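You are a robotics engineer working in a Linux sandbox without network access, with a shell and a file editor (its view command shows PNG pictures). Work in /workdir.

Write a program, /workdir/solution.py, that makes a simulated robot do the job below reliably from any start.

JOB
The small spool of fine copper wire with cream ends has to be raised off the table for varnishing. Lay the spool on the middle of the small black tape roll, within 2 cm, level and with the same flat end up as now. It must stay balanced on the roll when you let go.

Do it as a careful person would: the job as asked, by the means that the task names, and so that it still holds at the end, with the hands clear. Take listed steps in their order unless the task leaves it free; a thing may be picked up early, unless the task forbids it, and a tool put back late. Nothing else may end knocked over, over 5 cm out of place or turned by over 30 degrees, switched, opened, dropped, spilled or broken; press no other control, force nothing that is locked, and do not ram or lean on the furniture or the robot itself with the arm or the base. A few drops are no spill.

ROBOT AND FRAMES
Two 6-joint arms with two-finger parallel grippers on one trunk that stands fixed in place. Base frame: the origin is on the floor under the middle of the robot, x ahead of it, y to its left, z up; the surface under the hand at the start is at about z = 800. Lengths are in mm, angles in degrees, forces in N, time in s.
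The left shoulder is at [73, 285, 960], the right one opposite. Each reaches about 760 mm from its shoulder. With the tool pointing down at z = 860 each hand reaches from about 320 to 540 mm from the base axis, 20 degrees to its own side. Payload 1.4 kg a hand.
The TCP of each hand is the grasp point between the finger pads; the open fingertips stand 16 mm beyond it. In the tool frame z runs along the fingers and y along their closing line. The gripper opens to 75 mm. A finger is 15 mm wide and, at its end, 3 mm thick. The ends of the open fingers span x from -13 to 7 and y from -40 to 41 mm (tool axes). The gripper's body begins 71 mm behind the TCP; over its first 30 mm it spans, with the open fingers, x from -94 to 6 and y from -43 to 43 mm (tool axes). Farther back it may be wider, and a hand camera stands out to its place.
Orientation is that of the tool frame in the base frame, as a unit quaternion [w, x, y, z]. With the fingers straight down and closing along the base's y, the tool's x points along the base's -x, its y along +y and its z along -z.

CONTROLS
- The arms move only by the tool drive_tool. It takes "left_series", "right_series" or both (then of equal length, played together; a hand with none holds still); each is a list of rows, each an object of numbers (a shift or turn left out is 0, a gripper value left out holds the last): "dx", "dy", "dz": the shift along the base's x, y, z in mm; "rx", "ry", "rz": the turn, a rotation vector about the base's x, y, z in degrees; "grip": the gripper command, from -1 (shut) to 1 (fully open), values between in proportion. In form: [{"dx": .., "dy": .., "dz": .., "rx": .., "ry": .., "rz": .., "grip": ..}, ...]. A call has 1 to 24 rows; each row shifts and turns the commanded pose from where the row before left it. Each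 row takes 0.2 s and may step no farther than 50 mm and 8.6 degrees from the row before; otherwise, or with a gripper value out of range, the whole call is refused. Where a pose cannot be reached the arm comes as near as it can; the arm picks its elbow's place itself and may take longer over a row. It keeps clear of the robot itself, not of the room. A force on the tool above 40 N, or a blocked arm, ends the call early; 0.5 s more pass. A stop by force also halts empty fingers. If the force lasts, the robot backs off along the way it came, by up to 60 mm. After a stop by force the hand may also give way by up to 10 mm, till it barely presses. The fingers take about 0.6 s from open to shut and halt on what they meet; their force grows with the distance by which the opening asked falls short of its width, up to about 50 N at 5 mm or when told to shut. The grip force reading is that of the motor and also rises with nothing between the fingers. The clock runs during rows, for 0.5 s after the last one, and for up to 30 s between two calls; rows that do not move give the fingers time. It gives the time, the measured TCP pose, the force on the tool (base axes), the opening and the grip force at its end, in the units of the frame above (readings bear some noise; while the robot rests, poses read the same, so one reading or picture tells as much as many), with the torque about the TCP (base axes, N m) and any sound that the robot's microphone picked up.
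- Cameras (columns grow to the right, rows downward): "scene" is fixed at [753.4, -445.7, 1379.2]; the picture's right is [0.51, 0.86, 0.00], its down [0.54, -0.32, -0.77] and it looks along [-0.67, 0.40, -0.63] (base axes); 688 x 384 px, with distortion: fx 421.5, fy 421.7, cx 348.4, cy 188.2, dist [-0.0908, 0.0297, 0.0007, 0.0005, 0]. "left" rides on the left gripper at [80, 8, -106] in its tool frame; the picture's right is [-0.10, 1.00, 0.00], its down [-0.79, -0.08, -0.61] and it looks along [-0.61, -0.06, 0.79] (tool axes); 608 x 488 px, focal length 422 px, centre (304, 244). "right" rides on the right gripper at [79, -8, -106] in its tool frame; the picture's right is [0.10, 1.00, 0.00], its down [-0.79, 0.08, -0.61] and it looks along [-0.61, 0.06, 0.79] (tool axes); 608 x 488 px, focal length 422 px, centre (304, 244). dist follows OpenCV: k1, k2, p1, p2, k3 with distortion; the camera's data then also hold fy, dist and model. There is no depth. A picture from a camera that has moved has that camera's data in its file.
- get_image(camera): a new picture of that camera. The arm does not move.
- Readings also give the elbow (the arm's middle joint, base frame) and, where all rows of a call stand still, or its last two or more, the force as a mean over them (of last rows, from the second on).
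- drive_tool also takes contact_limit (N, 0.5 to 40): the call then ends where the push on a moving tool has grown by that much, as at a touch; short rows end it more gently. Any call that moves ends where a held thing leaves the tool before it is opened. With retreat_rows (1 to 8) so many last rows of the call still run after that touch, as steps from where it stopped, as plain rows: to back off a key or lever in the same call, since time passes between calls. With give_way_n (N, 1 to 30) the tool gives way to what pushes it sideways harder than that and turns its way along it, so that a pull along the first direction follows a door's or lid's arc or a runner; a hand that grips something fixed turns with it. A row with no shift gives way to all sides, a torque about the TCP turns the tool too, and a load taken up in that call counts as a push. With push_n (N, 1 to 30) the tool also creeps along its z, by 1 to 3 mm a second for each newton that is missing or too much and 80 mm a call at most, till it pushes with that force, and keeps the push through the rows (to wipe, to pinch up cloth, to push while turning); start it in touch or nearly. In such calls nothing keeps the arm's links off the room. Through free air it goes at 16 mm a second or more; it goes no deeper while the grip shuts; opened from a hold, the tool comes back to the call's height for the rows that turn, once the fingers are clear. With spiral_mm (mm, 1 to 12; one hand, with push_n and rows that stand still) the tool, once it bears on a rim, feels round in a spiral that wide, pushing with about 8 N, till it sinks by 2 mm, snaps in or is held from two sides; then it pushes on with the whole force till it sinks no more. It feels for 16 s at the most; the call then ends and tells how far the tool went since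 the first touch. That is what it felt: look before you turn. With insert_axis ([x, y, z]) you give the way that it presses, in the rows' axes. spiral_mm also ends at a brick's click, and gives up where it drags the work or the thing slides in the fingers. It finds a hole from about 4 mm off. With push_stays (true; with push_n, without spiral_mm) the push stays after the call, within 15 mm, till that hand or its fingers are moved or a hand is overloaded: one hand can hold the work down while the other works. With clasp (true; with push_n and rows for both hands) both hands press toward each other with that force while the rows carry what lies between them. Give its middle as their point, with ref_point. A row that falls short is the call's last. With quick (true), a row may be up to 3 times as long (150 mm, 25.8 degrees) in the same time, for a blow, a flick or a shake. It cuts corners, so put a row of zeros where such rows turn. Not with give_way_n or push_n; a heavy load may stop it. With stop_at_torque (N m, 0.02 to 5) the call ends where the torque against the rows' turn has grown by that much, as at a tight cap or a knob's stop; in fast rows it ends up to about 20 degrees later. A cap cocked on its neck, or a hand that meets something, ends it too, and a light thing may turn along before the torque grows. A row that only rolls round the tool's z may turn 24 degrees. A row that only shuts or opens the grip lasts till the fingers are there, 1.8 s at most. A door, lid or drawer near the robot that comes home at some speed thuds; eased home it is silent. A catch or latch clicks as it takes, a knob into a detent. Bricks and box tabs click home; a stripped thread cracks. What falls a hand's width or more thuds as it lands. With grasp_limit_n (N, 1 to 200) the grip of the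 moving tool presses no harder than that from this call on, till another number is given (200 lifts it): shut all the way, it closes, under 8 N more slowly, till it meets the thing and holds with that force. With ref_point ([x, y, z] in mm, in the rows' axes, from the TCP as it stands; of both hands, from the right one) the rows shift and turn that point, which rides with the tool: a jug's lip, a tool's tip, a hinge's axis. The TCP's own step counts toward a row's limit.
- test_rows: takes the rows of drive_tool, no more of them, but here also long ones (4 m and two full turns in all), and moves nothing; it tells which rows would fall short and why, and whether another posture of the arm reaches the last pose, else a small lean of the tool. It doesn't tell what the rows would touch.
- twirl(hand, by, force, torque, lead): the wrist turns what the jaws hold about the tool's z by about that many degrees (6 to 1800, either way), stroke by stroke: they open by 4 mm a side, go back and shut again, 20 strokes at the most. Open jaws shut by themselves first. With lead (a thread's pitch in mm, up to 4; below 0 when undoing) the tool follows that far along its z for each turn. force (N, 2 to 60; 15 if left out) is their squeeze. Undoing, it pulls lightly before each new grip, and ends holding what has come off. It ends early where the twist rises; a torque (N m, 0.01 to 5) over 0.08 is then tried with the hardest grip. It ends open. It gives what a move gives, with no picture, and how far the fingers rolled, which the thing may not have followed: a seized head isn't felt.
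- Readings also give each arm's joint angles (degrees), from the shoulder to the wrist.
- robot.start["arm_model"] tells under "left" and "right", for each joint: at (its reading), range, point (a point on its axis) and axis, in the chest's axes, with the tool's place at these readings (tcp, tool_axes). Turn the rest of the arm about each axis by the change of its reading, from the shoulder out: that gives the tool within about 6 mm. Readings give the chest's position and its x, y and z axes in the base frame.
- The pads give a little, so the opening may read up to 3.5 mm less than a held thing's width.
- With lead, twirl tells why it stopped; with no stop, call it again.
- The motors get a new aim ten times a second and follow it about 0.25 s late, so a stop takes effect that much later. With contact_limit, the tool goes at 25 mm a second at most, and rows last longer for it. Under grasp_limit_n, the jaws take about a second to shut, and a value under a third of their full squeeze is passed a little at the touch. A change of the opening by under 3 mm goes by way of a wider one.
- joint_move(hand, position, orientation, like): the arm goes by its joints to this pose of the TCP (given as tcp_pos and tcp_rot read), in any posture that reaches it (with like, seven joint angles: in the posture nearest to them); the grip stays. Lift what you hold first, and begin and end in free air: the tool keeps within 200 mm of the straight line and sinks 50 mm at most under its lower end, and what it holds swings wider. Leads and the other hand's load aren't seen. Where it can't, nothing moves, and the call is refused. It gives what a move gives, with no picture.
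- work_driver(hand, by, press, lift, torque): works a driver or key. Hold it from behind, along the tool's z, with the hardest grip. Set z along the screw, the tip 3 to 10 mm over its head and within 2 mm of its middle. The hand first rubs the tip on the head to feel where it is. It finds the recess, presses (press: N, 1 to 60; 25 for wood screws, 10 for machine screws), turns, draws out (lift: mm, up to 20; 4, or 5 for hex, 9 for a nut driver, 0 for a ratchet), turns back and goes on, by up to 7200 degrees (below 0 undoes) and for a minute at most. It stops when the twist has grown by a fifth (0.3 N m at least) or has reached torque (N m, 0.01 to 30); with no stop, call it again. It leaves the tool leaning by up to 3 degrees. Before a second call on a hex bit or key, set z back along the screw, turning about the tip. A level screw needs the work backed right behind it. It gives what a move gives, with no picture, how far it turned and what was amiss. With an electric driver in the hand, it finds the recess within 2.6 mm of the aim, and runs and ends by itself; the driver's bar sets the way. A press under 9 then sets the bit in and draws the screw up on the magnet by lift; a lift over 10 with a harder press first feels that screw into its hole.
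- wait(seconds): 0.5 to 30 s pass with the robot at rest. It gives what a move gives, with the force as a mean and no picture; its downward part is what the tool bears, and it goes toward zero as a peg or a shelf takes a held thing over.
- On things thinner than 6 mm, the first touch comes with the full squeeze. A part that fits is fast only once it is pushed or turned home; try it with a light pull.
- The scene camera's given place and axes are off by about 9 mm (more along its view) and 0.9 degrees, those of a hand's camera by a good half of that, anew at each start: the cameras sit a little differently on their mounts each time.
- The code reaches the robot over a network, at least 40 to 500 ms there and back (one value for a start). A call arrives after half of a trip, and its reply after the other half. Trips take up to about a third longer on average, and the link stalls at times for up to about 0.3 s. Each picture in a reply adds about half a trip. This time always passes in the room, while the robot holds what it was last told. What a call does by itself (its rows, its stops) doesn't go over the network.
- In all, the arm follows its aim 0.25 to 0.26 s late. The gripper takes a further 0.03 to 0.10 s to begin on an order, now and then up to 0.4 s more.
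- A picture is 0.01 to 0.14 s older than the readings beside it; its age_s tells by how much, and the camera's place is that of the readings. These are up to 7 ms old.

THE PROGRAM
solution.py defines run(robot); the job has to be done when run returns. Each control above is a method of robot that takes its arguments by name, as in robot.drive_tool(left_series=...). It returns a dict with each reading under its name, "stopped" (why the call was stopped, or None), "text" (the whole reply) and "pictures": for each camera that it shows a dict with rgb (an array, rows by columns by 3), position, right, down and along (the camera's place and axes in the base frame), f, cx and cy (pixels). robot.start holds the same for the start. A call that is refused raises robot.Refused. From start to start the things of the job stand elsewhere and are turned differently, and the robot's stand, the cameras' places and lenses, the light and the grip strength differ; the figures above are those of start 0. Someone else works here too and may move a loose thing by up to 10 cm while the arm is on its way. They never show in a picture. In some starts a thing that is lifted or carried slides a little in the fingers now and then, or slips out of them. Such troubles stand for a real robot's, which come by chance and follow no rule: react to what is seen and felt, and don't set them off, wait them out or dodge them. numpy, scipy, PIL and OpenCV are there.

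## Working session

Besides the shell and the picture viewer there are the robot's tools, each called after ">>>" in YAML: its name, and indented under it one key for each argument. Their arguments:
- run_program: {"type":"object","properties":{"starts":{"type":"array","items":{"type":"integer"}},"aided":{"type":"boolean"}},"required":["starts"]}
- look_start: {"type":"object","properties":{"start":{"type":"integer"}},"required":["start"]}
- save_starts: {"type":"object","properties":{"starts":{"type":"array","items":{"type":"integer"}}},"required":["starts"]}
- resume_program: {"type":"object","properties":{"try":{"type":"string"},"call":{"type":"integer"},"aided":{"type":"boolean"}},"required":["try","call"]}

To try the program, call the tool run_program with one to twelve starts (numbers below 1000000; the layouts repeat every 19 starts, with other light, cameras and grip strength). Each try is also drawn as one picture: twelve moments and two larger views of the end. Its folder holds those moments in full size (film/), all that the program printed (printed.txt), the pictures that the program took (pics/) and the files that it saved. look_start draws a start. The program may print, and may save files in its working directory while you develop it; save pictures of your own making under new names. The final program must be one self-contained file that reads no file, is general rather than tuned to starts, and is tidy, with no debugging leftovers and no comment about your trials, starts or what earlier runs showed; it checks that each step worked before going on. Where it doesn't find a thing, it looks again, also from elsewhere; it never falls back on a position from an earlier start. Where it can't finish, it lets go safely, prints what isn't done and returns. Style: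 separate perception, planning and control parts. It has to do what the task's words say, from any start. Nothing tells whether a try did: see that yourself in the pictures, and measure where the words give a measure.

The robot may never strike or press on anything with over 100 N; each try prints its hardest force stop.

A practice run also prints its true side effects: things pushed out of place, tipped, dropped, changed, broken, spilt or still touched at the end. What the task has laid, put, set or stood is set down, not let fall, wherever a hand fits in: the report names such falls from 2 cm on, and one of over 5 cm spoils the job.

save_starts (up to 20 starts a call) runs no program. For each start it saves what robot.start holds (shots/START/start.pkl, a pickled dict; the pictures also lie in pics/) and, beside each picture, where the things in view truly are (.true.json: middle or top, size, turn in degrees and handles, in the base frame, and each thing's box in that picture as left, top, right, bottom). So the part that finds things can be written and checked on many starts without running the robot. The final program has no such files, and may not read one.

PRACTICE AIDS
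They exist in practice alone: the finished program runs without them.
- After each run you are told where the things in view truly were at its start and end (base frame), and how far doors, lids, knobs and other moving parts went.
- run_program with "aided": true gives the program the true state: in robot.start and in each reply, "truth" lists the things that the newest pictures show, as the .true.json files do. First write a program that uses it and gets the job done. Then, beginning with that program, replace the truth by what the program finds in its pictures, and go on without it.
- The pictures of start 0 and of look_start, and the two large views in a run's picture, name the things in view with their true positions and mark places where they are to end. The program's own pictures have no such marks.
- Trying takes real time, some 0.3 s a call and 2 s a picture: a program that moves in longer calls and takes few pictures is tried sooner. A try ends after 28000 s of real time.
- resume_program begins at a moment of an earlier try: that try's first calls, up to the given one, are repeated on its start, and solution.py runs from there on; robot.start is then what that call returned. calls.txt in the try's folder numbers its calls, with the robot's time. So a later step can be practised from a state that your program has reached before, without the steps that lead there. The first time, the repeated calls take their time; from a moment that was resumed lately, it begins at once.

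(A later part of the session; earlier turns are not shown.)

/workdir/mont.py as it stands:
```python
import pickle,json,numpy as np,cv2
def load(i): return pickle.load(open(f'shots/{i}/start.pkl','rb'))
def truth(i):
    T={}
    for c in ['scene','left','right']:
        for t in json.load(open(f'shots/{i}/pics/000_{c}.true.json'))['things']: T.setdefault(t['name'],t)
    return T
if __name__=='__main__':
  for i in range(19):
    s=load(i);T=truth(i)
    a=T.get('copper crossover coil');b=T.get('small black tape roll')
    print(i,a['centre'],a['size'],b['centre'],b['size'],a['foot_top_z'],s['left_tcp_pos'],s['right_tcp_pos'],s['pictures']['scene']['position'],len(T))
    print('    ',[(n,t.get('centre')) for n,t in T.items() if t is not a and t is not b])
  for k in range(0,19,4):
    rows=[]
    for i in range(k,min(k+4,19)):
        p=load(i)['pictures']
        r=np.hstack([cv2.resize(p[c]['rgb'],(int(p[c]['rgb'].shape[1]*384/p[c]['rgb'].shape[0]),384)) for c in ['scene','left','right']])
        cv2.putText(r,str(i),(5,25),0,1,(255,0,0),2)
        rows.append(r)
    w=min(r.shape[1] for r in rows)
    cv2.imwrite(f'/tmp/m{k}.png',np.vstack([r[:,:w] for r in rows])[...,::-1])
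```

View /tmp/a.png

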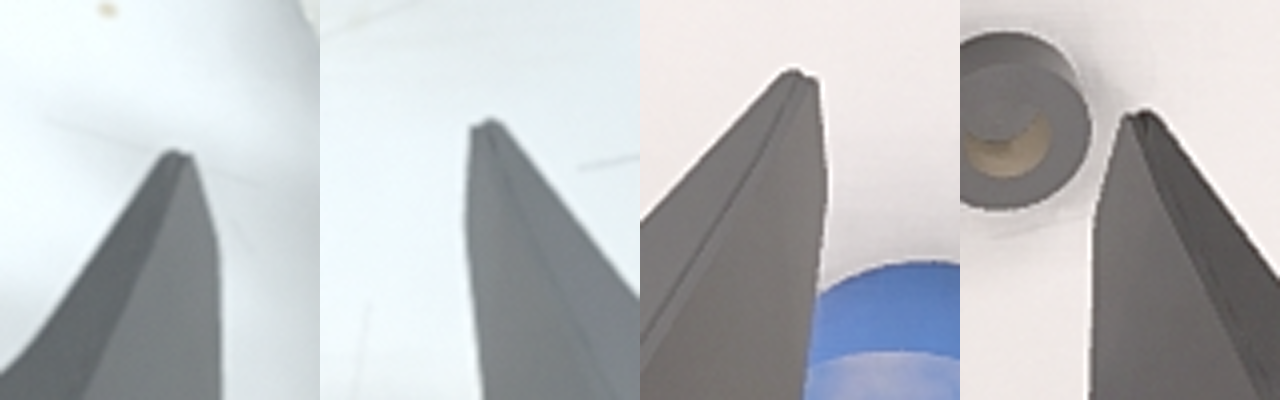

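```bash
cd /workdir; mkdir -p src; cat > src/a_head.py <<'E'
"""Lay the spool of copper wire on the middle of the small black tape roll.

The scene camera tells roughly where things are. The camera on the working
hand then measures them against the fingers, so that the errors of the arm's
readings drop out. Lengths are in mm and angles in degrees, in the base frame;
the place of a thing is the middle of its underside.
"""
from dataclasses import dataclass

import cv2
import numpy as np
from scipy.spatial.transform import Rotation

TABLE_Z = 800.0
UP = np.array([0.0, 0.0, 1.0])

SPOOL_RADIUS, SPOOL_HEIGHT = 26.9, 26.0
WINDING_RADIUS, FLANGE = 23.0, 1.5
ROLL_RADIUS, ROLL_HEIGHT, ROLL_HOLE = 17.2, 15.0, 8.8

FINGERTIPS = np.array([[4.0, -39.5, 16.0], [4.0, 39.5, 16.0]])  # open, tool frame
FULL_OPENING = 75.0


class Trouble(Exception):
    """A step did not work; the job looks again and starts over."""


def unit(vector):
    return vector / np.maximum(np.linalg.norm(vector, axis=-1, keepdims=True), 1e-9)


def flat(vector):
    """The horizontal part of a vector."""
    return np.asarray(vector) * [1.0, 1.0, 0.0]


def apart(a, b):
    """Horizontal distance between two places."""
    return np.linalg.norm(flat(a) - flat(b), axis=-1)


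def at_height(place, z):
    return np.array([place[0], place[1], z], float)


def heading(degrees):
    """Horizontal unit vector(s) at that angle from the base's x."""
    angle = np.radians(degrees)
    return np.stack([np.cos(angle), np.sin(angle), np.zeros_like(angle)], axis=-1)


def turn_between(a, b):
    """The shortest rotation that takes direction a to direction b."""
    axis = np.cross(a, b)
    return Rotation.from_rotvec(unit(axis) * np.arctan2(np.linalg.norm(axis), np.dot(a, b)))


def ramp(value, low, high):
    """0 at low, 1 at high, linear between them and constant beyond."""
    return np.clip((value - low) / (high - low), 0.0, 1.0)


def grid(xs, ys, zs):
    return np.stack(np.meshgrid(xs, ys, zs, indexing="ij"), axis=-1).reshape(-1, 3).astype(float)


def grid_around(place, reach, step, heights=(0.0,)):
    offsets = np.arange(-reach, reach + step / 2, step)
    return place + grid(offsets, offsets, heights)

E
cat > src/b_perc.py <<'E'

# =============================================================================
# Perception
# =============================================================================

class View:
    """A picture with its camera, and how each pixel's colour is to be read."""

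    def __init__(self, picture, position=None, axes=None):
        self.position = np.array(picture["position"] if position is None else position, float)
        if axes is None:
            axes = [picture["right"], picture["down"], picture["along"]]
        self.axes = np.array(axes, float)
        self.focal = np.array([picture["f"], picture.get("fy", picture["f"])])
        self.centre = np.array([picture["cx"], picture["cy"]])
        self.distortion = np.array(picture.get("dist", np.zeros(5)), float)

        rgb = cv2.GaussianBlur(np.asarray(picture["rgb"], np.float32), (0, 0), 0.6)
        brightness = rgb.mean(axis=2)
        table_colour = np.median(rgb[brightness >= np.percentile(brightness, 70)], axis=0)
        colour = (rgb + 4.0) / (table_colour + 4.0)
        red, green, blue = np.log(colour).transpose(2, 0, 1)
        tint = np.hypot(red - green, green - blue)

        self.light = np.log(colour.mean(axis=2))
        self.warmth = red - blue
        self.copper = (ramp(red - green, 0.15, 0.5) * ramp(green - blue, 0.08, 0.35)
                       * ramp(red - green - 0.35 * (green - blue), 0.0, 0.15))
        self.pale = ramp(self.light, -1.3, -0.9) * ramp(tint, 0.3, 0.17)
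        self.black = ramp(self.light, -0.45, -0.8) * ramp(tint, 0.4, 0.22)
        self.bare = (self.light > -0.8) & (tint < 0.11)
        self.clear = np.ones(brightness.shape, np.float32)

    def project(self, points):
        """Pixels of points in the base frame."""
        local = (points - self.position) @ self.axes.T
        xy = np.clip(local[..., :2] / np.maximum(local[..., 2:], 1.0), -1.5, 1.5)
        if self.distortion.any():
            k1, k2, p1, p2, k3 = self.distortion
            x, y = xy[..., :1], xy[..., 1:]
            r2 = x * x + y * y
            xy = xy * (1 + r2 * (k1 + r2 * (k2 + r2 * k3)) + 2 * (p1 * y + p2 * x)) + r2 * [p2, p1]
        return xy * self.focal + self.centre

    def read(self, layer, pixels):
        """Values of a layer at pixels, interpolated; 0 outside the picture."""
        where = pixels.reshape(-1, 2).astype(np.float32)
        padded = np.pad(where, ((0, -len(where) % 512), (0, 0))).reshape(-1, 512, 2)
        values = cv2.remap(np.asarray(layer, np.float32), padded, None, cv2.INTER_LINEAR)
        return values.ravel()[:len(where)].reshape(pixels.shape[:-1])

    def hide(self, points, margin=3):
        """Mark what lies behind the convex body with these corners as not seen."""
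        hull = cv2.convexHull(np.round(self.project(points)).astype(np.int32))
        cv2.fillConvexPoly(self.clear, hull, 0.0)
        cv2.polylines(self.clear, [hull], True, 0.0, 2 * margin)


def rings(view, places, axis, radius, height, angles):
    """Points round upright things at these places; angle 0 faces the camera."""
    toward = view.position - places
    front = unit(toward - np.multiply.outer(toward @ axis, axis))[..., None, :]
    side = np.cross(axis, front)
    angles = np.radians(angles)[:, None]
    radius, height = (np.asarray(value, float)[..., None] for value in (radius, height))
    return (places[..., None, :] + height * axis
            + radius * (np.cos(angles) * front + np.sin(angles) * side))


def seen_mean(values, seen, least):
    """Mean over the seen samples; too few of them draw it toward 0."""
    return (values * seen).sum(-1) / np.maximum(seen.sum(-1), least * seen.shape[-1])


def around(count):
    return np.linspace(-180.0, 180.0, count, endpoint=False)


@dataclass
class Edge:
    """An arc of a thing's outline, and the change of colour going outward over it."""
    radius: float
    height: float
    angles: np.ndarray
    change: str


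class Spool:
    """The look of the spool: a pale disc over a band of copper."""
    name = "spool"
    radius, height = SPOOL_RADIUS, SPOOL_HEIGHT

    @staticmethod
    def winding_depth(view, places, axis, angles):
        """How far down the upper flange hides the winding at these angles."""
        toward = unit(view.position - places - SPOOL_HEIGHT * axis) @ axis
        slope = toward / np.sqrt(np.maximum(1 - toward ** 2, 1e-6))
        angles = np.radians(angles)
        overhang = (np.sqrt(SPOOL_RADIUS ** 2 - (WINDING_RADIUS * np.sin(angles)) ** 2)
                    - WINDING_RADIUS * np.cos(angles))
        return np.multiply.outer(slope, overhang)

    @classmethod
    def likeness(cls, view, places, axis):
        def pixels(radius, height, angles):
            return view.project(rings(view, places, axis, radius, height, angles))

        def mean(values, where, least):
            return seen_mean(values, view.read(view.clear, where), least)

        front = np.linspace(-42.0, 42.0, 9)
        shown = np.maximum(SPOOL_HEIGHT - 2 * FLANGE - cls.winding_depth(view, places, axis, front), 0)
        band = pixels(WINDING_RADIUS, FLANGE + shown / 2, front)
        foot = pixels(SPOOL_RADIUS + 3, 0.0, np.linspace(-90.0, 90.0, 9))
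        inner = pixels(SPOOL_RADIUS - 3, SPOOL_HEIGHT, around(20))
        outer = pixels(SPOOL_RADIUS + 3, SPOOL_HEIGHT, around(20))
        step = (np.abs(view.read(view.light, inner) - view.read(view.light, outer))
                + np.abs(view.read(view.warmth, inner) - view.read(view.warmth, outer)))
        return (np.sqrt(mean(view.read(view.copper, band), band, 0.6))
                * mean(view.read(view.pale, inner), inner, 0.5) ** 2
                * (1 - mean(view.read(view.copper, foot), foot, 0.3)) ** 2
                * (0.4 + 0.6 * mean(ramp(step, 0.02, 0.15), outer, 0.5)))

    @classmethod
    def edges(cls, view, place, axis):
        front = np.linspace(-84.0, 84.0, 57)
        shown = SPOOL_HEIGHT - 2 * FLANGE - cls.winding_depth(view, place, axis, front)
        band = front[shown > 5.0]
        rim = np.degrees(np.arcsin(np.sin(np.radians(band)) * WINDING_RADIUS / SPOOL_RADIUS))
        return [Edge(SPOOL_RADIUS, SPOOL_HEIGHT, np.linspace(75.0, 285.0, 71), "any"),
                Edge(SPOOL_RADIUS, SPOOL_HEIGHT - FLANGE, rim, "warmer"),
                Edge(WINDING_RADIUS, FLANGE, band, "cooler")]


class Roll:
    """The look of the small tape roll: a black ring on the pale table."""
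    name = "tape roll"
    radius, height = ROLL_RADIUS, ROLL_HEIGHT

    @staticmethod
    def likeness(view, places, axis):
        angles = around(20) + 9.0
        near = np.abs(angles) < 90

        def pixels(radius, height):
            return view.project(rings(view, places, axis, radius, height, angles))

        inner = pixels(ROLL_RADIUS - 3, np.where(near, 1.0, ROLL_HEIGHT))
        outer = pixels(ROLL_RADIUS + 4, np.where(near, 0.0, ROLL_HEIGHT))
        top = pixels((ROLL_RADIUS + ROLL_HOLE) / 2, ROLL_HEIGHT)
        contrast = ramp(view.read(view.light, outer) - view.read(view.light, inner), 0.1, 0.8)
        border = contrast * view.read(view.black, inner) * (0.5 + 0.5 * view.read(view.pale, outer))
        seen = view.read(view.clear, inner) * view.read(view.clear, outer)
        not_black = seen_mean(1 - view.read(view.black, top), view.read(view.clear, top), 0.3)
        return seen_mean(border, seen, 0.4) * (1 - not_black)

    @staticmethod
    def edges(view, place, axis):
        walls = [Edge(ROLL_RADIUS, height, np.array([-90.0, 90.0]), "lighter")
                 for height in np.linspace(1.5, ROLL_HEIGHT - 1.5, 6)]
        return walls + [Edge(ROLL_RADIUS, 0.0, np.linspace(-87.0, 87.0, 45), "lighter"),
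                        Edge(ROLL_RADIUS, ROLL_HEIGHT, np.linspace(93.0, 267.0, 45), "lighter")]


@dataclass
class Sighting:
    """Where a thing was seen, and how sure that is."""
    place: np.ndarray
    axis: np.ndarray
    likeness: float
    support: float = 0.0

    @property
    def tilt(self):
        return np.degrees(np.arccos(np.clip(self.axis[2], -1.0, 1.0)))


def search(view, thing, places, axis=UP, count=1):
    """The few separate places among these where the picture looks most like the thing."""
    middles = view.project(places + thing.height / 2 * axis)
    places = places[view.read(np.ones_like(view.clear), middles) > 0.5]
    if not len(places):
        return []
    scores = np.concatenate([thing.likeness(view, part, axis)
                             for part in np.array_split(places, 1 + len(places) // 20000)])
    found = []
    for _ in range(count):
        best = places[np.argmax(scores)]
        scores = np.where(apart(places, best) < 2 * thing.radius, -1.0, scores)
        finer = grid_around(best, 4.0, 1.0, (-4.0, 0.0, 4.0))
        finer_scores = thing.likeness(view, finer, axis) - 0.002 * np.abs(finer - best).sum(1)
        found.append(Sighting(finer[np.argmax(finer_scores)], axis, finer_scores.max()))
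    return sorted(found, key=lambda sighting: -sighting.likeness)


def outline(view, edges, place, axis, grow=0.0):
    return view.project(np.concatenate(
        [rings(view, place, axis, edge.radius + grow, edge.height, edge.angles) for edge in edges]))


def find_edge_points(view, edges, place, axis, reach):
    """For each outline point, the strongest fitting edge within reach pixels across it."""
    points = outline(view, edges, place, axis)
    turned = [Edge(edge.radius, edge.height, edge.angles + 1.0, edge.change) for edge in edges]
    across = unit(outline(view, turned, place, axis) - points)[:, ::-1] * [1.0, -1.0]
    across *= np.sign(((outline(view, edges, place, axis, 1.0) - points) * across).sum(1))[:, None]

    offsets = np.arange(-reach, reach + 0.1, 0.25)
    lines = points[:, None] + offsets[:, None] * across[:, None]
    light, warmth = (view.read(layer, lines + across[:, None]) - view.read(layer, lines - across[:, None])
                     for layer in (np.exp(view.light), np.tanh(view.warmth / 2)))
    responses = {"any": np.hypot(light, 4 * warmth) / 0.05, "lighter": light / 0.12,
                 "warmer": warmth / 0.15, "cooler": -warmth / 0.15}
    changes = np.concatenate([[edge.change] * len(edge.angles) for edge in edges])
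    response = np.array([responses[change][i] for i, change in enumerate(changes)])
    response *= view.read(view.clear, lines) > 0.99
    best = np.argmax(response * (1 - 0.3 * (offsets / reach) ** 2), axis=1)
    strength = np.clip(response[np.arange(len(best)), best], 0.0, 1.0)
    seen = view.read(view.clear, points) > 0.99
    return lines[np.arange(len(best)), best], across, strength * seen, seen


def fit_outline(view, thing, rough, tilt_doubt):
    """Refine a sighting's place and axis until the thing's outline lies on the picture's edges."""
    def pose(change):
        return rough.place + change[:3], Rotation.from_rotvec([*change[3:], 0.0], True).apply(rough.axis)

    doubt = np.array([15.0, 15.0, 8.0, tilt_doubt, tilt_doubt])
    change = np.zeros(5)
    for reach in (7.0, 5.0, 4.0, 3.0, 2.0, 2.0):
        edges = thing.edges(view, *pose(change))
        found, across, strength, seen = find_edge_points(view, edges, *pose(change), reach)

        def misfit(change):
            return ((outline(view, edges, *pose(change)) - found) * across).sum(1)

        for _ in range(4):
            errors = misfit(change)
            slopes = np.stack([misfit(change + 0.1 * step) - errors for step in np.eye(5)], 1) / 0.1
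            weights = 0.5 * strength / (1 + (errors / (0.35 * reach)) ** 2)
            change = change - np.linalg.solve(
                slopes.T @ (weights[:, None] * slopes) + np.diag(doubt ** -2.0),
                slopes.T @ (weights * errors) + change / doubt ** 2)
    support = seen_mean(strength * (np.abs(misfit(change)) < 1.2), seen, 0.35)
    place, axis = pose(change)
    return Sighting(place, axis, float(thing.likeness(view, place[None], axis)[0]), float(support))

E
cat > t1.py <<'E'
import sys,time
from mont import *
exec(open('src/a_head.py').read()+open('src/b_perc.py').read())
G=grid(np.arange(180,760,3.),np.arange(-520,520,3.),[800.])
for i in range(int(sys.argv[1]),79,2):
    s=load(i);T=truth(i);v=View(s['pictures']['scene']);t0=time.time();line=f'{i:2d}'
    for th,n in((Spool,'copper crossover coil'),(Roll,'small black tape roll')):
        f=search(v,th,G,count=3);c=np.array(T[n]['centre'])
        good=[x for x in f if apart(x.place,c)<50];bad=[x for x in f if apart(x.place,c)>=50]
        line+=f" | {good[0].likeness:.2f} d={apart(good[0].place,c):2.0f}" if good else ' | none     '
        line+=f" bad {bad[0].likeness:.2f} {bad[0].place[:2].astype(int)}"+(' !!!' if not good or bad[0].likeness>0.7*good[0].likeness else '')
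    print(line,round(time.time()-t0,1))
E
export OMP_NUM_THREADS=1 OPENBLAS_NUM_THREADS=1; python3 t1.py 0 >/tmp/o0 & python3 t1.py 1 >/tmp/o1; wait; sort -n /tmp/o0 /tmp/o1
```

```text
 0 | 0.87 d= 4 bad 0.20 [ 505 -232] | 0.99 d= 6 bad 0.43 [687 263] 2.9
 1 | 0.41 d= 3 bad 0.14 [ 495 -277] | 1.00 d= 6 bad 0.68 [241 338] 3.2
 2 | 0.47 d=15 bad 0.19 [ 600 -203] | 0.97 d=14 bad 0.48 [282 126] 3.1
 3 | 0.76 d=18 bad 0.02 [570  -1] | none      bad 0.53 [265 -83] !!! 2.8
 4 | 0.81 d= 6 bad 0.13 [ 497 -274] | 0.74 d= 6 bad 0.54 [ 250 -401] !!! 2.5
 5 | 0.98 d= 5 bad 0.11 [612  11] | 1.00 d= 4 bad 0.56 [262 265] 2.6
 6 | 0.80 d=15 bad 0.25 [ 484 -273] | 1.00 d=16 bad 0.41 [ 273 -223] 2.0
 7 | 0.78 d= 6 bad 0.14 [ 540 -232] | 0.99 d= 6 bad 0.54 [235 165] 2.3
 8 | 0.83 d=25 bad 0.17 [ 594 -316] | 0.55 d=26 bad 0.57 [704 418] !!! 2.7
 9 | 0.90 d=20 bad 0.03 [ 255 -457] | 0.96 d=20 bad 0.54 [268 113] 1.6
10 | 0.84 d= 2 bad 0.23 [ 606 -346] | 1.00 d= 9 bad 0.52 [284 122] 2.2
11 | 0.90 d=12 bad 0.14 [441 479] | 1.00 d= 8 bad 0.58 [ 535 -112] 2.7
12 | 0.78 d= 9 bad 0.18 [ 609 -106] | 0.81 d= 9 bad 0.69 [741 507] !!! 2.6
13 | 0.81 d= 8 bad 0.16 [ 633 -121] | 0.96 d=13 bad 0.59 [748 507] 2.7
14 | 0.78 d=11 bad 0.20 [ 633 -323] | 0.99 d= 8 bad 0.52 [293 103] 2.3
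15 | 0.81 d= 4 bad 0.23 [ 600 -208] | 0.97 d= 3 bad 0.51 [293  83] 2.3
16 | 0.90 d= 8 bad 0.17 [ 542 -252] | 0.59 d=13 bad 0.50 [237 200] !!! 2.9
17 | 0.77 d= 4 bad 0.23 [252 512] | 0.64 d=27 bad 0.59 [203 409] !!! 3.5
18 | 0.75 d= 9 bad 0.26 [ 550 -269] | 0.98 d= 8 bad 0.51 [247  66] 2.1
19 | 0.82 d=21 bad 0.21 [ 513 -238] | 1.00 d=27 bad 0.65 [ 226 -136] 2.1
20 | 0.91 d= 6 bad 0.18 [ 491 -265] | 1.00 d= 4 bad 0.55 [579 205] 2.3
21 | 0.82 d=25 bad 0.13 [ 649 -343] | 0.88 d=32 bad 0.56 [684 214] 2.8
22 | 0.83 d= 8 bad 0.06 [588   5] | 0.99 d= 6 bad 0.79 [738 253] !!! 2.4
23 | 0.78 d=14 bad 0.15 [ 508 -266] | none      bad 0.55 [225 378] !!! 2.6
24 | 0.89 d=12 bad 0.08 [393  37] | 1.00 d=14 bad 0.53 [252 -60] 2.1
25 | 0.81 d=19 bad 0.19 [ 594 -325] | 1.00 d=20 bad 0.66 [ 212 -271] 3.3
26 | 0.78 d=27 bad 0.21 [ 525 -292] | 0.94 d=28 bad 0.72 [676 471] !!! 3.0
27 | 0.57 d=13 bad 0.06 [298  82] | 0.65 d=15 bad 0.48 [293 -31] !!! 2.3
28 | 0.94 d= 2 bad 0.05 [ 399 -100] | 0.98 d= 1 bad 0.50 [212 371] 1.8
29 | 0.79 d=13 bad 0.08 [358 -19] | 1.00 d=13 bad 0.54 [193 441] 1.9
30 | 0.87 d=26 bad 0.25 [377 519] | none      bad 0.54 [411 230] !!! 3.2
31 | 0.86 d=10 bad 0.20 [ 600 -207] | 0.80 d= 8 bad 0.52 [297  95] 2.7
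32 | 0.81 d=12 bad 0.21 [ 590 -268] | 0.46 d=10 bad 0.53 [272 220] !!! 2.8
33 | 0.74 d= 7 bad 0.20 [ 604 -283] | 0.99 d=10 bad 0.49 [286 158] 3.3
34 | 0.83 d=22 bad 0.15 [ 603 -250] | 0.99 d=20 bad 0.46 [284 135] 2.7
35 | 0.78 d=20 bad 0.04 [468   2] | 0.95 d=16 bad 0.66 [714 421] 2.5
36 | 0.77 d= 3 bad 0.17 [ 611 -200] | 0.99 d= 6 bad 0.57 [747 383] 2.8
37 | 0.78 d=24 bad 0.23 [ 528 -268] | 0.98 d=26 bad 0.53 [205 102] 2.1
38 | 0.88 d=17 bad 0.22 [ 508 -232] | 0.98 d=20 bad 0.46 [194  25] 1.7
39 | 0.67 d=11 bad 0.19 [ 497 -278] | 1.00 d=12 bad 0.79 [637 427] !!! 2.9
40 | 0.86 d=13 bad 0.21 [ 609 -211] | 0.42 d=17 bad 0.55 [299 170] !!! 2.1
41 | 0.86 d= 9 bad 0.01 [ 414 -418] | 0.99 d=10 bad 0.51 [273 -89] 1.9
42 | 0.87 d= 2 bad 0.21 [ 502 -268] | 0.37 d= 6 bad 0.42 [192  34] !!! 2.3
43 | 0.78 d=12 bad 0.27 [ 554 -277] | 1.00 d= 6 bad 0.54 [224  98] 1.8
44 | 0.84 d= 3 bad 0.01 [465  -7] | 1.00 d= 4 bad 0.42 [184 -77] 1.8
45 | 0.79 d=11 bad 0.17 [ 542 -246] | 0.95 d=12 bad 0.55 [257 113] 1.9
46 | 0.56 d=14 bad 0.05 [ 342 -145] | none      bad 0.51 [300 -75] !!! 2.6
47 | 0.93 d=10 bad 0.18 [ 609 -308] | 1.00 d=12 bad 0.54 [296 172] 2.2
48 | 0.87 d=13 bad 0.18 [ 619 -359] | 0.87 d=15 bad 0.52 [300 199] 1.8
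49 | 0.90 d= 5 bad 0.24 [366 481] | 0.99 d= 4 bad 0.52 [390 353] 2.7
50 | 0.73 d=12 bad 0.21 [681 -72] | 0.88 d= 7 bad 0.53 [ 284 -173] 2.3
51 | 0.84 d=13 bad 0.11 [ 615 -267] | 0.44 d=19 bad 0.53 [226 341] !!! 2.4
52 | 0.82 d= 5 bad 0.18 [ 607 -269] | 0.99 d= 4 bad 0.48 [290 146] 2.1
53 | 0.87 d=12 bad 0.21 [ 605 -229] | 1.00 d=11 bad 0.52 [285 114] 2.6
54 | 0.85 d= 9 bad 0.15 [ 604 -352] | 1.00 d= 6 bad 0.47 [248 304] 2.7
55 | 0.64 d=33 bad 0.19 [ 620 -424] | 0.95 d=27 bad 0.52 [ 298 -170] 2.9
56 | 0.91 d=24 bad 0.03 [397  26] | 0.94 d=20 bad 0.51 [250 -67] 1.9
57 | 0.93 d=19 bad 0.27 [ 495 -198] | 0.53 d=21 bad 0.42 [184   5] !!! 1.8
58 | 0.84 d=10 bad 0.04 [303 104] | none      bad 0.51 [648 419] !!! 1.6
59 | 0.75 d=32 bad 0.17 [ 606 -256] | none      bad 0.51 [285 219] !!! 2.9
60 | 0.80 d= 2 bad 0.06 [ 390 -103] | 0.75 d= 2 bad 0.52 [282 -65] 1.8
61 | 0.88 d= 6 bad 0.19 [ 509 -274] | none      bad 0.52 [208 302] !!! 2.5
62 | 0.84 d=16 bad 0.21 [ 533 -238] | 0.62 d=25 bad 0.54 [237 184] !!! 2.4
63 | 0.85 d=23 bad 0.22 [ 475 -271] | 0.99 d=28 bad 0.35 [ 264 -214] 2.0
64 | 0.90 d=18 bad 0.04 [369  14] | 1.00 d=15 bad 0.55 [232  40] 1.8
65 | 0.91 d= 4 bad 0.04 [300  96] | 0.40 d=41 bad 0.49 [294 -15] !!! 2.1
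66 | 0.91 d= 5 bad 0.08 [ 267 -454] | 1.00 d= 8 bad 0.55 [288 148] 1.9
67 | 0.83 d= 7 bad 0.07 [354  20] | 0.66 d= 8 bad 0.52 [292 -53] !!! 2.0
68 | 0.44 d=13 bad 0.15 [ 753 -523] | 0.68 d=15 bad 0.47 [381  62] 3.4
69 | 0.76 d=10 bad 0.19 [ 588 -232] | none      bad 0.52 [278 251] !!! 3.1
70 | 0.85 d= 8 bad 0.16 [ 621 -127] | 0.97 d= 6 bad 0.51 [ 283 -206] 2.9
71 | 0.79 d=18 bad 0.05 [331  30] | 0.96 d=18 bad 0.50 [273  56] 2.1
72 | 0.82 d=13 bad 0.21 [ 597 -202] | 1.00 d=13 bad 0.59 [713 218] 3.2
73 | 0.85 d=11 bad 0.15 [ 543 -271] | 0.99 d= 8 bad 0.70 [320 199] !!! 2.7
74 | 0.73 d= 3 bad 0.17 [ 678 -176] | 0.93 d= 6 bad 0.49 [ 283 -182] 3.2
75 | 0.81 d= 4 bad 0.23 [ 542 -274] | 0.65 d= 3 bad 0.52 [238  70] !!! 2.7
76 | 0.83 d=19 bad 0.23 [760  73] | 0.95 d=18 bad 0.61 [ 219 -235] 3.0
77 | 0.57 d=12 bad 0.17 [ 486 -259] | 0.99 d=13 bad 0.54 [226 274] 3.8
78 | 0.78 d= 7 bad 0.14 [ 655 -295] | 0.95 d= 8 bad 0.39 [689 238] 3.2
```

```bash
cd /workdir; cat > t2.py <<'E'
import sys,time
from mont import *
exec(open('src/a_head.py').read()+open('src/b_perc.py').read())
def like(view,places,axis):
    angles=around(20)+9;near=np.abs(angles)<90
    px=lambda r,h:view.project(rings(view,places,axis,r,h,angles))
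    return (view.read(view.light,px(ROLL_RADIUS+4,np.where(near,0,15)))-view.read(view.light,px(ROLL_RADIUS-3,np.where(near,1,15)))).clip(-1,.7).mean(-1)
for i in (0,1,3,4,8,17,23,27,30,32,40,42,46,51,58,59,61,65,69,74,11,25,68):
    s=load(i);T=truth(i);v=View(s['pictures']['scene']);c=at_height(T['small black tape roll']['centre'],800)
    G=grid_around(c,36,1.);c=G[np.argmax(like(v,G,UP))]
    a=np.linspace(-60,60,7)
    def m(l,r,h,a): return round(float(np.median(v.read(l,v.project(rings(v,c,UP,r,h,a))))),2)
    print(i,'top',m(v.light,13,15,around(12)),m(v.warmth,13,15,around(12)),'wall',m(v.light,17,7,a),m(v.warmth,17,7,a),'hole',m(v.light,4,15,a+180),m(v.warmth,4,15,a+180),'out',m(v.light,22,0,a),m(v.light,22,15,a+180))
E
python3 t2.py
```

```text
0 top -0.93 -0.05 wall -1.74 0.0 hole -2.06 0.36 out -0.38 -0.0
1 top -1.36 -0.01 wall -1.65 0.0 hole -2.16 0.28 out -0.47 -0.25
3 top -0.47 -0.02 wall -1.73 0.06 hole -1.92 0.3 out -0.59 0.07
4 top -0.85 -0.05 wall -1.42 -0.04 hole -1.71 0.25 out -0.06 -0.11
8 top -0.97 -0.05 wall -1.57 0.01 hole -1.86 0.35 out -0.34 -0.73
17 top -0.88 -0.06 wall -1.59 -0.15 hole -1.5 0.1 out -0.11 -0.01
23 top -0.71 -0.03 wall -1.69 0.12 hole -2.02 0.52 out -0.05 -0.03
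27 top -1.6 -0.0 wall -0.56 0.0 hole -1.61 0.04 out -0.26 -0.99
30 top -0.4 -0.07 wall -1.82 -0.09 hole -1.99 0.18 out -0.27 0.11
32 top -0.73 -0.03 wall -1.83 0.08 hole -1.93 0.4 out -0.22 -0.27
40 top -0.61 -0.05 wall -1.88 -0.05 hole -1.8 0.33 out -0.37 0.03
42 top -0.64 -0.07 wall -1.59 -0.07 hole -2.08 0.29 out -0.13 -0.04
46 top -0.6 0.05 wall -1.04 0.1 hole -1.81 0.41 out -0.07 -0.37
51 top -0.74 -0.06 wall -1.42 0.07 hole -1.71 0.4 out -0.23 -0.27
58 top -0.57 -0.03 wall -1.85 0.07 hole -1.88 0.46 out -0.45 0.11
59 top -0.51 -0.09 wall -1.46 -0.03 hole -2.18 0.25 out -0.25 -0.01
61 top -0.52 -0.05 wall -1.74 -0.0 hole -1.73 0.29 out -0.14 0.03
65 top -1.75 0.05 wall -0.44 0.01 hole -0.6 -0.04 out -0.22 -0.58
69 top -0.62 -0.05 wall -1.57 0.05 hole -1.72 0.31 out -0.39 -0.07
74 top -1.01 -0.02 wall -0.8 -0.0 hole -1.46 0.09 out -0.16 -0.02
11 top -1.24 -0.01 wall -0.97 -0.01 hole -1.13 0.25 out -0.05 -0.27
25 top -1.27 0.01 wall -1.9 0.01 hole -1.18 0.35 out -0.36 -0.3
68 top -1.06 0.05 wall -1.33 -0.02 hole -1.34 0.23 out -0.1 -0.23
```

```bash
cd /workdir; python3 - <<'E'
s=open('src/b_perc.py').read()
a=s.index("        def pixels(radius, height):\n            return view.project(rings(view, places, axis, radius, height, angles))")
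b=s.index("    @staticmethod\n    def edges(view, place, axis):")
s=s[:a]+'''        def pixels(radius, height, angles=angles):
            return view.project(rings(view, places, axis, radius, height, angles))

        inner = pixels(ROLL_RADIUS - 3, np.where(near, 1.0, ROLL_HEIGHT))
        outer = pixels(ROLL_RADIUS + 4, np.where(near, 0.0, ROLL_HEIGHT))
        contrast = ramp(view.read(view.light, outer) - view.read(view.light, inner),
                        0.08, np.where(near, 0.8, 0.45))
        border = contrast * view.read(view.black, inner) * (0.6 + 0.4 * view.read(view.pale, outer))
        border = seen_mean(border, view.read(view.clear, inner) * view.read(view.clear, outer), 0.4)

        top = pixels((ROLL_RADIUS + ROLL_HOLE) / 2, ROLL_HEIGHT)
        top_seen = view.read(view.clear, top)
        not_black = seen_mean(1 - view.read(view.black, top), top_seen, 0.3)
        core = pixels(ROLL_HOLE - 1, ROLL_HEIGHT - 4, np.linspace(140.0, 220.0, 5))
        browner = view.read(view.warmth, core).mean(-1) - seen_mean(view.read(view.warmth, top), top_seen, 0.1)
        no_core = ramp(browner, 0.15, 0.03) * view.read(view.clear, core).min(-1)
        return border * (1 - not_black) * (1 - 0.4 * no_core)

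'''+s[b:]
s=s.replace("ramp(self.light, -0.45, -0.8) * ramp(tint, 0.4, 0.22)","ramp(self.light, -0.15, -0.45) * ramp(tint, 0.4, 0.22)")
s=s.replace("a black ring on the pale table.","a black ring with a brown core, on the pale table.")
open('src/b_perc.py','w').write(s)
E
export OMP_NUM_THREADS=1 OPENBLAS_NUM_THREADS=1; python3 t1.py 0 >/tmp/o0 & python3 t1.py 1 >/tmp/o1; wait; sort -n /tmp/o0 /tmp/o1 | cut -d'|' -f1,3 | awk '{printf "%s%s",$0,(NR%2?"\t":"\n")}'
```

```text
 0 | 1.00 d= 6 bad 0.48 [687 263] 2.7	 1 | 1.00 d= 6 bad 0.44 [241 337] 3.5
 2 | 0.99 d=14 bad 0.38 [ 438 -313] 3.3	 3 | 0.98 d=16 bad 0.45 [702 428] 2.8
 4 | 1.00 d= 2 bad 0.38 [ 339 -391] 2.8	 5 | 1.00 d= 4 bad 0.41 [757 217] 2.1
 6 | 1.00 d=16 bad 0.43 [ 270 -223] 1.8	 7 | 1.00 d= 7 bad 0.44 [364 -20] 2.4
 8 | 0.63 d=27 bad 0.40 [706 416] 2.9	 9 | 1.00 d=19 bad 0.34 [268 113] 1.8
10 | 1.00 d=10 bad 0.33 [285 123] 2.1	11 | 1.00 d= 8 bad 0.37 [ 534 -112] 2.4
12 | 0.92 d= 8 bad 0.80 [742 506] !!! 3.0	13 | 0.96 d=13 bad 0.47 [752 519] 2.9
14 | 1.00 d= 9 bad 0.38 [ 369 -220] 1.8	15 | 1.00 d= 3 bad 0.32 [434 -64] 2.4
16 | 1.00 d=12 bad 0.42 [ 453 -214] 2.6	17 | 0.85 d=26 bad 0.42 [679 324] 3.0
18 | 1.00 d= 8 bad 0.45 [ 406 -217] 2.2	19 | 1.00 d=25 bad 0.44 [ 226 -136] 2.1
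20 | 1.00 d= 4 bad 0.46 [579 205] 2.5	21 | 1.00 d=31 bad 0.43 [ 428 -392] 3.0
22 | 1.00 d= 7 bad 0.82 [738 253] !!! 2.4	23 | 0.98 d=20 bad 0.40 [225 378] 2.9
24 | 1.00 d=14 bad 0.32 [252 -60] 2.1	25 | 1.00 d=21 bad 0.47 [ 215 -271] 3.4
26 | 1.00 d=26 bad 0.51 [680 423] 3.3	27 | 0.76 d=14 bad 0.39 [ 381 -178] 2.3
28 | 1.00 d= 1 bad 0.55 [595 503] 2.1	29 | 1.00 d=13 bad 0.36 [ 436 -175] 2.2
30 | 0.77 d=40 bad 0.37 [ 548 -211] 3.4	31 | 0.92 d= 8 bad 0.32 [299  95] 2.9
32 | 0.92 d=11 bad 0.35 [272 220] 3.0	33 | 1.00 d=10 bad 0.39 [ 368 -232] 3.1
34 | 0.99 d=20 bad 0.35 [ 433 -116] 2.8	35 | 0.99 d=16 bad 0.62 [718 422] 2.6
36 | 0.99 d= 4 bad 0.48 [741 387] 3.4	37 | 1.00 d=24 bad 0.39 [ 368 -214] 2.2
38 | 0.99 d=20 bad 0.35 [ 336 -342] 2.0	39 | 1.00 d=12 bad 0.74 [637 431] !!! 3.6
40 | 1.00 d=16 bad 0.41 [ 443 -335] 2.6	41 | 0.99 d= 9 bad 0.36 [ 432 -382] 2.6
42 | 1.00 d= 5 bad 0.40 [ 330 -379] 2.7	43 | 1.00 d= 6 bad 0.35 [ 369 -161] 2.3
44 | 1.00 d= 6 bad 0.33 [ 284 -205] 2.1	45 | 1.00 d=14 bad 0.36 [386  -1] 2.4
46 | 0.62 d=16 bad 0.42 [760 480] 3.3	47 | 1.00 d= 9 bad 0.35 [256 252] 2.8
48 | 1.00 d=14 bad 0.36 [ 441 -157] 2.6	49 | 1.00 d= 5 bad 0.44 [ 545 -268] 3.5
50 | 0.98 d= 7 bad 0.35 [678 258] 3.2	51 | 0.87 d=18 bad 0.45 [ 459 -334] 3.0
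52 | 1.00 d= 6 bad 0.33 [291 147] 2.4	53 | 1.00 d=11 bad 0.35 [426 -91] 2.8
54 | 1.00 d= 6 bad 0.41 [ 462 -241] 3.0	55 | 0.98 d=26 bad 0.40 [ 445 -234] 3.3
56 | 1.00 d=19 bad 0.32 [249 -67] 2.2	57 | 0.97 d=22 bad 0.44 [ 314 -317] 1.8
58 | 1.00 d= 7 bad 0.53 [649 500] 2.0	59 | 0.77 d=33 bad 0.40 [ 440 -385] 3.2
60 | 1.00 d= 4 bad 0.35 [ 402 -381] 2.3	61 | 1.00 d= 9 bad 0.43 [ 340 -391] 2.8
62 | 1.00 d=24 bad 0.51 [ 369 -120] 2.5	63 | 1.00 d=25 bad 0.39 [ 261 -215] 2.1
64 | 1.00 d=15 bad 0.39 [703 423] 1.9	65 | 0.50 d= 6 bad 0.36 [ 355 -157] !!! 2.3
66 | 1.00 d= 8 bad 0.38 [416 -92] 2.2	67 | 1.00 d= 6 bad 0.34 [201 459] 2.1
68 | 0.99 d=16 bad 0.33 [381  64] 3.9	69 | 0.82 d=13 bad 0.42 [ 418 -138] 3.7
70 | 0.97 d= 6 bad 0.40 [684 197] 3.3	71 | 0.99 d=16 bad 0.36 [ 357 -193] 2.2
72 | 1.00 d=13 bad 0.39 [712 217] 4.0	73 | 1.00 d= 7 bad 0.43 [321 198] 3.2
74 | 0.95 d= 6 bad 0.47 [745 384] 3.6	75 | 1.00 d= 1 bad 0.37 [ 390 -217] 2.7
76 | 0.98 d=18 bad 0.42 [ 219 -234] 3.3	77 | 0.99 d=13 bad 0.44 [ 322 -136] 3.8
78 | 1.00 d= 7 bad 0.31 [687 238] 3.1	
```

```bash
cd /workdir; cat > tips2.py <<'E'
from mont import *
from scipy.spatial.transform import Rotation as Rot
from scipy.optimize import least_squares
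from scipy.ndimage import map_coordinates as mc
def q2r(q): return Rot.from_quat([q[1],q[2],q[3],q[0]]).as_matrix()
TIP=np.array([[4,-39.5,16],[4,39.5,16.]])
inn={};out={};SH=[]
for h in ('left','right'):
  for i in range(79):
    s=load(i);p=s['pictures'][h]
    R=q2r(s[h+'_tcp_rot']);t=np.array(s[h+'_tcp_pos'])
    A=np.array([p['right'],p['down'],p['along']])@R;c=R.T@(p['position']-t)
    g=p['rgb'].astype(float).mean(2);w=np.percentile(g,80)
    m=(g<0.6*w)&(p['rgb'].max(2).astype(int)-p['rgb'].min(2)<30)
    m=cv2.morphologyEx(m.astype('uint8'),cv2.MORPH_OPEN,np.ones((3,3)));m[:140]=0
    tips=[];L=[]
    for x0,x1 in((40,260),(370,600)):
        sub=m[:330,x0:x1];n,l,st,_=cv2.connectedComponentsWithStats(sub)
        ks=[k for k in range(1,n) if st[k,1]+st[k,3]==330]
        if not ks: break
        k=max(ks,key=lambda k:st[k,4]);y=st[k,1];xs=np.nonzero(l[y+2]==k)[0]
        wd=(l[min(y+20,299)]==k).sum()
        if y<=140 or len(xs)>12 or not 10<wd<30: break
        tips.append((xs.mean()+x0,y-.5));L.append((l==k,x0,y))
    if len(tips)<2: continue
    def f(sh):
        d=(TIP-c-sh)@A.T;return (d[:,:2]/d[:,2:]*p['f']+[304,244]-tips).ravel()
    r=least_squares(f,np.zeros(3));sh=r.x
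    if np.abs(r.fun).max()>3: continue
    SH.append(np.r_[sh,np.abs(r.fun).max()])
    for k,(mm,x0,y0) in enumerate(L):
        sg=(-1,1)[k]
        for y in range(y0+2,328):
            xs=np.nonzero(mm[y])[0]+x0
            e=(xs.max()+.5,xs.min()-.5)[::-sg]
            for nm,u in zip('io',e):
                d=A.T@np.array([(u-304)/p['f'],(y-244)/p['f'],1]);o=c+sh
                if nm=='i':
                    X=o+d*(sg*37.5-o[1])/d[1];inn.setdefault((h,sg),[]).append(np.r_[y-y0,X])
                else:
                    X=o+d*(4-o[0])/d[0];out.setdefault((h,sg),[]).append(np.r_[y-y0,X])
SH=np.array(SH);print(len(SH),SH.mean(0),SH.std(0),abs(SH).max(0))
for D in(inn,out):
  for k,v in D.items():
    v=np.array(v);print(k,[np.median(v[v[:,0]==n],0)[1:].round(1).tolist() for n in(3,8,15,22,30,45,60,80,100,120)])
E
python3 tips2.py
```

```text
91 [ 0.21039421  0.12515269 -0.88558301  0.57003068] [3.57890264 3.01216724 4.95287544 0.41920795] [ 9.31219769  9.95368223 12.24270926  1.95922697]
('left', -1) [[3.2, -37.5, 14.7], [1.1, -37.5, 14.6], [-1.9, -37.5, 14.6], [-5.1, -37.5, 14.7], [-7.4, -37.5, 13.2], [-11.1, -37.5, 9.0], [-14.8, -37.5, 5.1], [-19.4, -37.5, -0.2], [-23.3, -37.5, -6.3], [-27.5, -37.5, -11.2]]
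('left', 1) [[3.7, 37.5, 14.8], [1.5, 37.5, 14.9], [-1.3, 37.5, 14.9], [-4.0, 37.5, 14.6], [-6.9, 37.5, 13.8], [-10.3, 37.5, 10.0], [-14.0, 37.5, 6.0], [-18.3, 37.5, 0.9], [-22.2, 37.5, -5.2], [-25.5, 37.5, -10.8]]
('right', -1) [[3.5, -37.5, 14.9], [1.6, -37.5, 15.0], [-1.2, -37.5, 14.9], [-3.9, -37.5, 14.7], [-6.9, -37.5, 14.0], [-10.7, -37.5, 10.4], [-14.2, -37.5, 6.4], [-18.5, -37.5, 1.1], [-22.3, -37.5, -4.8], [-25.7, -37.5, -10.8]]
('right', 1) [[3.2, 37.5, 14.7], [1.2, 37.5, 14.6], [-1.9, 37.5, 14.6], [-4.9, 37.5, 14.6], [-7.4, 37.5, 13.3], [-11.0, 37.5, 9.2], [-14.8, 37.5, 5.3], [-19.3, 37.5, -0.1], [-23.6, 37.5, -5.7], [-27.5, 37.5, -11.4]]
('left', -1) [[4.0, -41.1, 13.9], [4.0, -41.5, 10.9], [4.0, -42.3, 6.9], [4.0, -43.0, 3.1], [4.0, -43.7, -1.1], [4.0, -45.0, -8.5], [4.0, -47.1, -15.2], [4.0, -50.5, -23.2], [4.0, -53.5, -30.6], [4.0, -56.4, -38.0]]
('left', 1) [[4.0, 40.9, 13.6], [4.0, 41.5, 10.4], [4.0, 42.3, 6.0], [4.0, 43.0, 1.8], [4.0, 43.8, -2.7], [4.0, 45.3, -10.4], [4.0, 48.0, -17.6], [4.0, 51.7, -26.3], [4.0, 55.2, -34.0], [4.0, 58.6, -41.2]]
('right', -1) [[4.0, -40.9, 13.6], [4.0, -41.5, 10.3], [4.0, -42.2, 5.9], [4.0, -43.0, 1.7], [4.0, -43.8, -2.8], [4.0, -45.4, -10.9], [4.0, -48.1, -18.0], [4.0, -51.8, -26.6], [4.0, -54.8, -34.3], [4.0, -57.5, -41.0]]
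('right', 1) [[4.0, 41.1, 14.0], [4.0, 41.6, 11.0], [4.0, 42.3, 6.9], [4.0, 43.0, 3.0], [4.0, 43.7, -1.2], [4.0, 45.0, -8.6], [4.0, 47.3, -15.2], [4.0, 50.6, -23.3], [4.0, 53.5, -30.6], [4.0, 56.4, -38.7]]
```

```bash
cd /workdir; python3 - <<'E'
s=open('src/a_head.py').read()
s=s.replace('''FINGERTIPS = np.array([[4.0, -39.5, 16.0], [4.0, 39.5, 16.0]])  # open, tool frame
FULL_OPENING = 75.0
''','''# The gripper, in the tool frame. A finger is given for the +y side, fully open.
FULL_OPENING = 75.0
FINGER_OUTLINE = np.array([[-19.0, 37.5, 0.5], [-11.0, 37.5, 9.5], [-6.3, 37.5, 14.7],
                           [3.8, 37.5, 14.8], [4.0, 39.5, 15.8], [4.0, 40.9, 14.5],
                           [4.0, 43.0, 2.5], [4.0, 45.1, -9.5], [4.0, 50.8, -24.0]])
FINGER_ROOT = np.array([[6.0, 37.5, -71.0], [6.0, 74.0, -71.0], [-94.0, 37.5, -71.0]])
GRIPPER_BODY = np.array([[x, y, z] for x in (-94.0, 6.0) for y in (-85.0, 85.0) for z in (-71.0, -95.0)])
GRIP_POINT = np.array([-4.0, 0.0, 0.0])  # where the middle of the spool's top is held
''')
open('src/a_head.py','w').write(s)
E
cat >> src/b_perc.py <<'E'

def finger(outline_points, side, opening):
    """Points of one finger in the tool frame, at this opening."""
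    return (outline_points - [0.0, (FULL_OPENING - opening) / 2, 0.0]) * [1.0, side, 1.0]


def measure_mount(view, position, rotation, opening):
    """How far the camera truly sits from its given place on the hand (tool frame).

    That is the shift which lays the outlines of both fingers on the picture's edges.
    Returns None where the fingers don't stand out from what is behind them.
    """
    lengths = np.r_[0.0, np.cumsum(np.linalg.norm(np.diff(FINGER_OUTLINE, axis=0), axis=1))]
    stations = np.linspace(0.0, lengths[-1], 60)
    line = np.stack([np.interp(stations, lengths, column) for column in FINGER_OUTLINE.T], 1)
    points, outward = [], []
    for side in (-1.0, 1.0):
        points.append(position + rotation.apply(finger(line, side, opening)))
        along = unit(np.gradient(view.project(points[-1]), axis=0))
        outward.append(side * along[:, ::-1] * [1.0, -1.0])
    points, outward = np.concatenate(points), np.concatenate(outward)

    shift, brightness = np.zeros(3), np.exp(view.light)
    for reach, step, gap in ((16.5, 1.5, 3.5), (4.0, 0.5, 1.5), (1.0, 0.2, 1.0)):
        offsets = np.arange(-reach, reach + step / 2, step)
        shifts = shift + grid(offsets, offsets, offsets)
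        pixels = view.project(points - rotation.apply(shifts)[:, None])
        contrast = view.read(brightness, pixels + gap * outward) - view.read(brightness, pixels - gap * outward)
        best = np.argmax(np.tanh(np.maximum(contrast, 0.0) / 0.4).mean(1))
        shift = shifts[best]
    on_edges = (contrast[best] > 0.08).reshape(2, -1).mean(1)
    return shift if on_edges.min() > 0.75 else None


class Surroundings:
    """Where the table is bare, from views that each saw one and the same thing."""
    STEP = 4.0

    def __init__(self, place, reach, sightings):
        """sightings: pairs of a view and the place at which that view shows the thing."""
        self.offsets = np.arange(-reach, reach + 1.0, self.STEP)
        self.place = flat(place)
        cells = grid(self.offsets, self.offsets, [0.0]).reshape(len(self.offsets), -1, 3)
        bare = np.zeros(cells.shape[:2], bool)
        for view, seen_at in sightings:
            bare |= view.read(view.bare * view.clear, view.project(cells + seen_at)) > 0.5
        speck = cv2.getStructuringElement(cv2.MORPH_ELLIPSE, (5, 5))
        self.taken = cv2.morphologyEx((~bare).astype(np.uint8), cv2.MORPH_OPEN, speck)
        self.cells = cells + self.place

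    def without(self, place, radius):
        """Take a thing of this radius off the map."""
        self.taken[apart(self.cells, place) < radius] = 0
        return self

    def clearance(self, points):
        """Distance from each point to the nearest thing on the table, or to the table's edge."""
        distance = cv2.distanceTransform(1 - self.taken, cv2.DIST_L2, 5) * self.STEP
        index = np.round((points - self.place - self.offsets[0]) / self.STEP).astype(int)
        index = np.clip(index, 0, len(self.offsets) - 1)
        return np.minimum(distance[index[..., 0], index[..., 1]], 200.0)

E
cat > t3.py <<'E'
import sys,time
from mont import *
exec(open('src/a_head.py').read()+open('src/b_perc.py').read())
def q2r(q): return Rotation.from_quat([q[1],q[2],q[3],q[0]])
res=[];ims=[]
for i in range(0,30):
  s=load(i)
  for h in('left','right'):
    v=View(s['pictures'][h]);p=np.array(s[h+'_tcp_pos']);R=q2r(s[h+'_tcp_rot'])
    sh=measure_mount(v,p,R,75.);res.append(sh)
    if sh is None: print(i,h,'none')
    elif len(ims)<6 and i>1:
        v.position=v.position+R.apply(sh);im=s['pictures'][h]['rgb'].copy()
        for sd in(-1,1):
            v.hide(p+R.apply(finger(np.r_[FINGER_OUTLINE,FINGER_ROOT],sd,75)))
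            for u in v.project(p+R.apply(finger(FINGER_OUTLINE,sd,75))): cv2.circle(im,tuple(np.round(u).astype(int).tolist()),1,(255,0,0),-1)
        v.hide(p+R.apply(GRIPPER_BODY))
        im[...,1]=np.where(v.clear<.5,im[...,1]//2+60,im[...,1]);ims.append(im)
r=np.array([x for x in res if x is not None]);print(r.mean(0),r.std(0))
cv2.imwrite('/tmp/a.png',np.vstack([np.hstack(ims[:3]),np.hstack(ims[3:])])[120:-0 or None,:,::-1])
ims=[]
for i in (0,1,5,6,11,12,16,17,35,46):
    s=load(i);v=View(s['pictures']['scene']);c=np.array([450,0,800.])
    S=Surroundings(c,500,[(v,c)])
    px=v.project(S.cells+[0,0,800]);rgb=np.stack([v.read(s['pictures']['scene']['rgb'][...,k],px) for k in range(3)],-1)
    rgb[S.taken>0]=rgb[S.taken>0]*.5+[120,0,0];ims.append(rgb[50:200].astype('uint8'))
cv2.imwrite('/tmp/b.png',cv2.resize(np.vstack([np.hstack(ims[:5]),np.hstack(ims[5:])])[...,::-1],None,fx=1.3,fy=1.3))
E
python3 t3.py
```

```text
3 right none
5 right none
7 left none
11 left none
14 right none
17 left none
17 right none
22 right none
23 right none
24 right none
26 left none
27 right none
[-1.41875  0.3625   0.275  ] [3.87000518 3.17874615 4.29818276]
```

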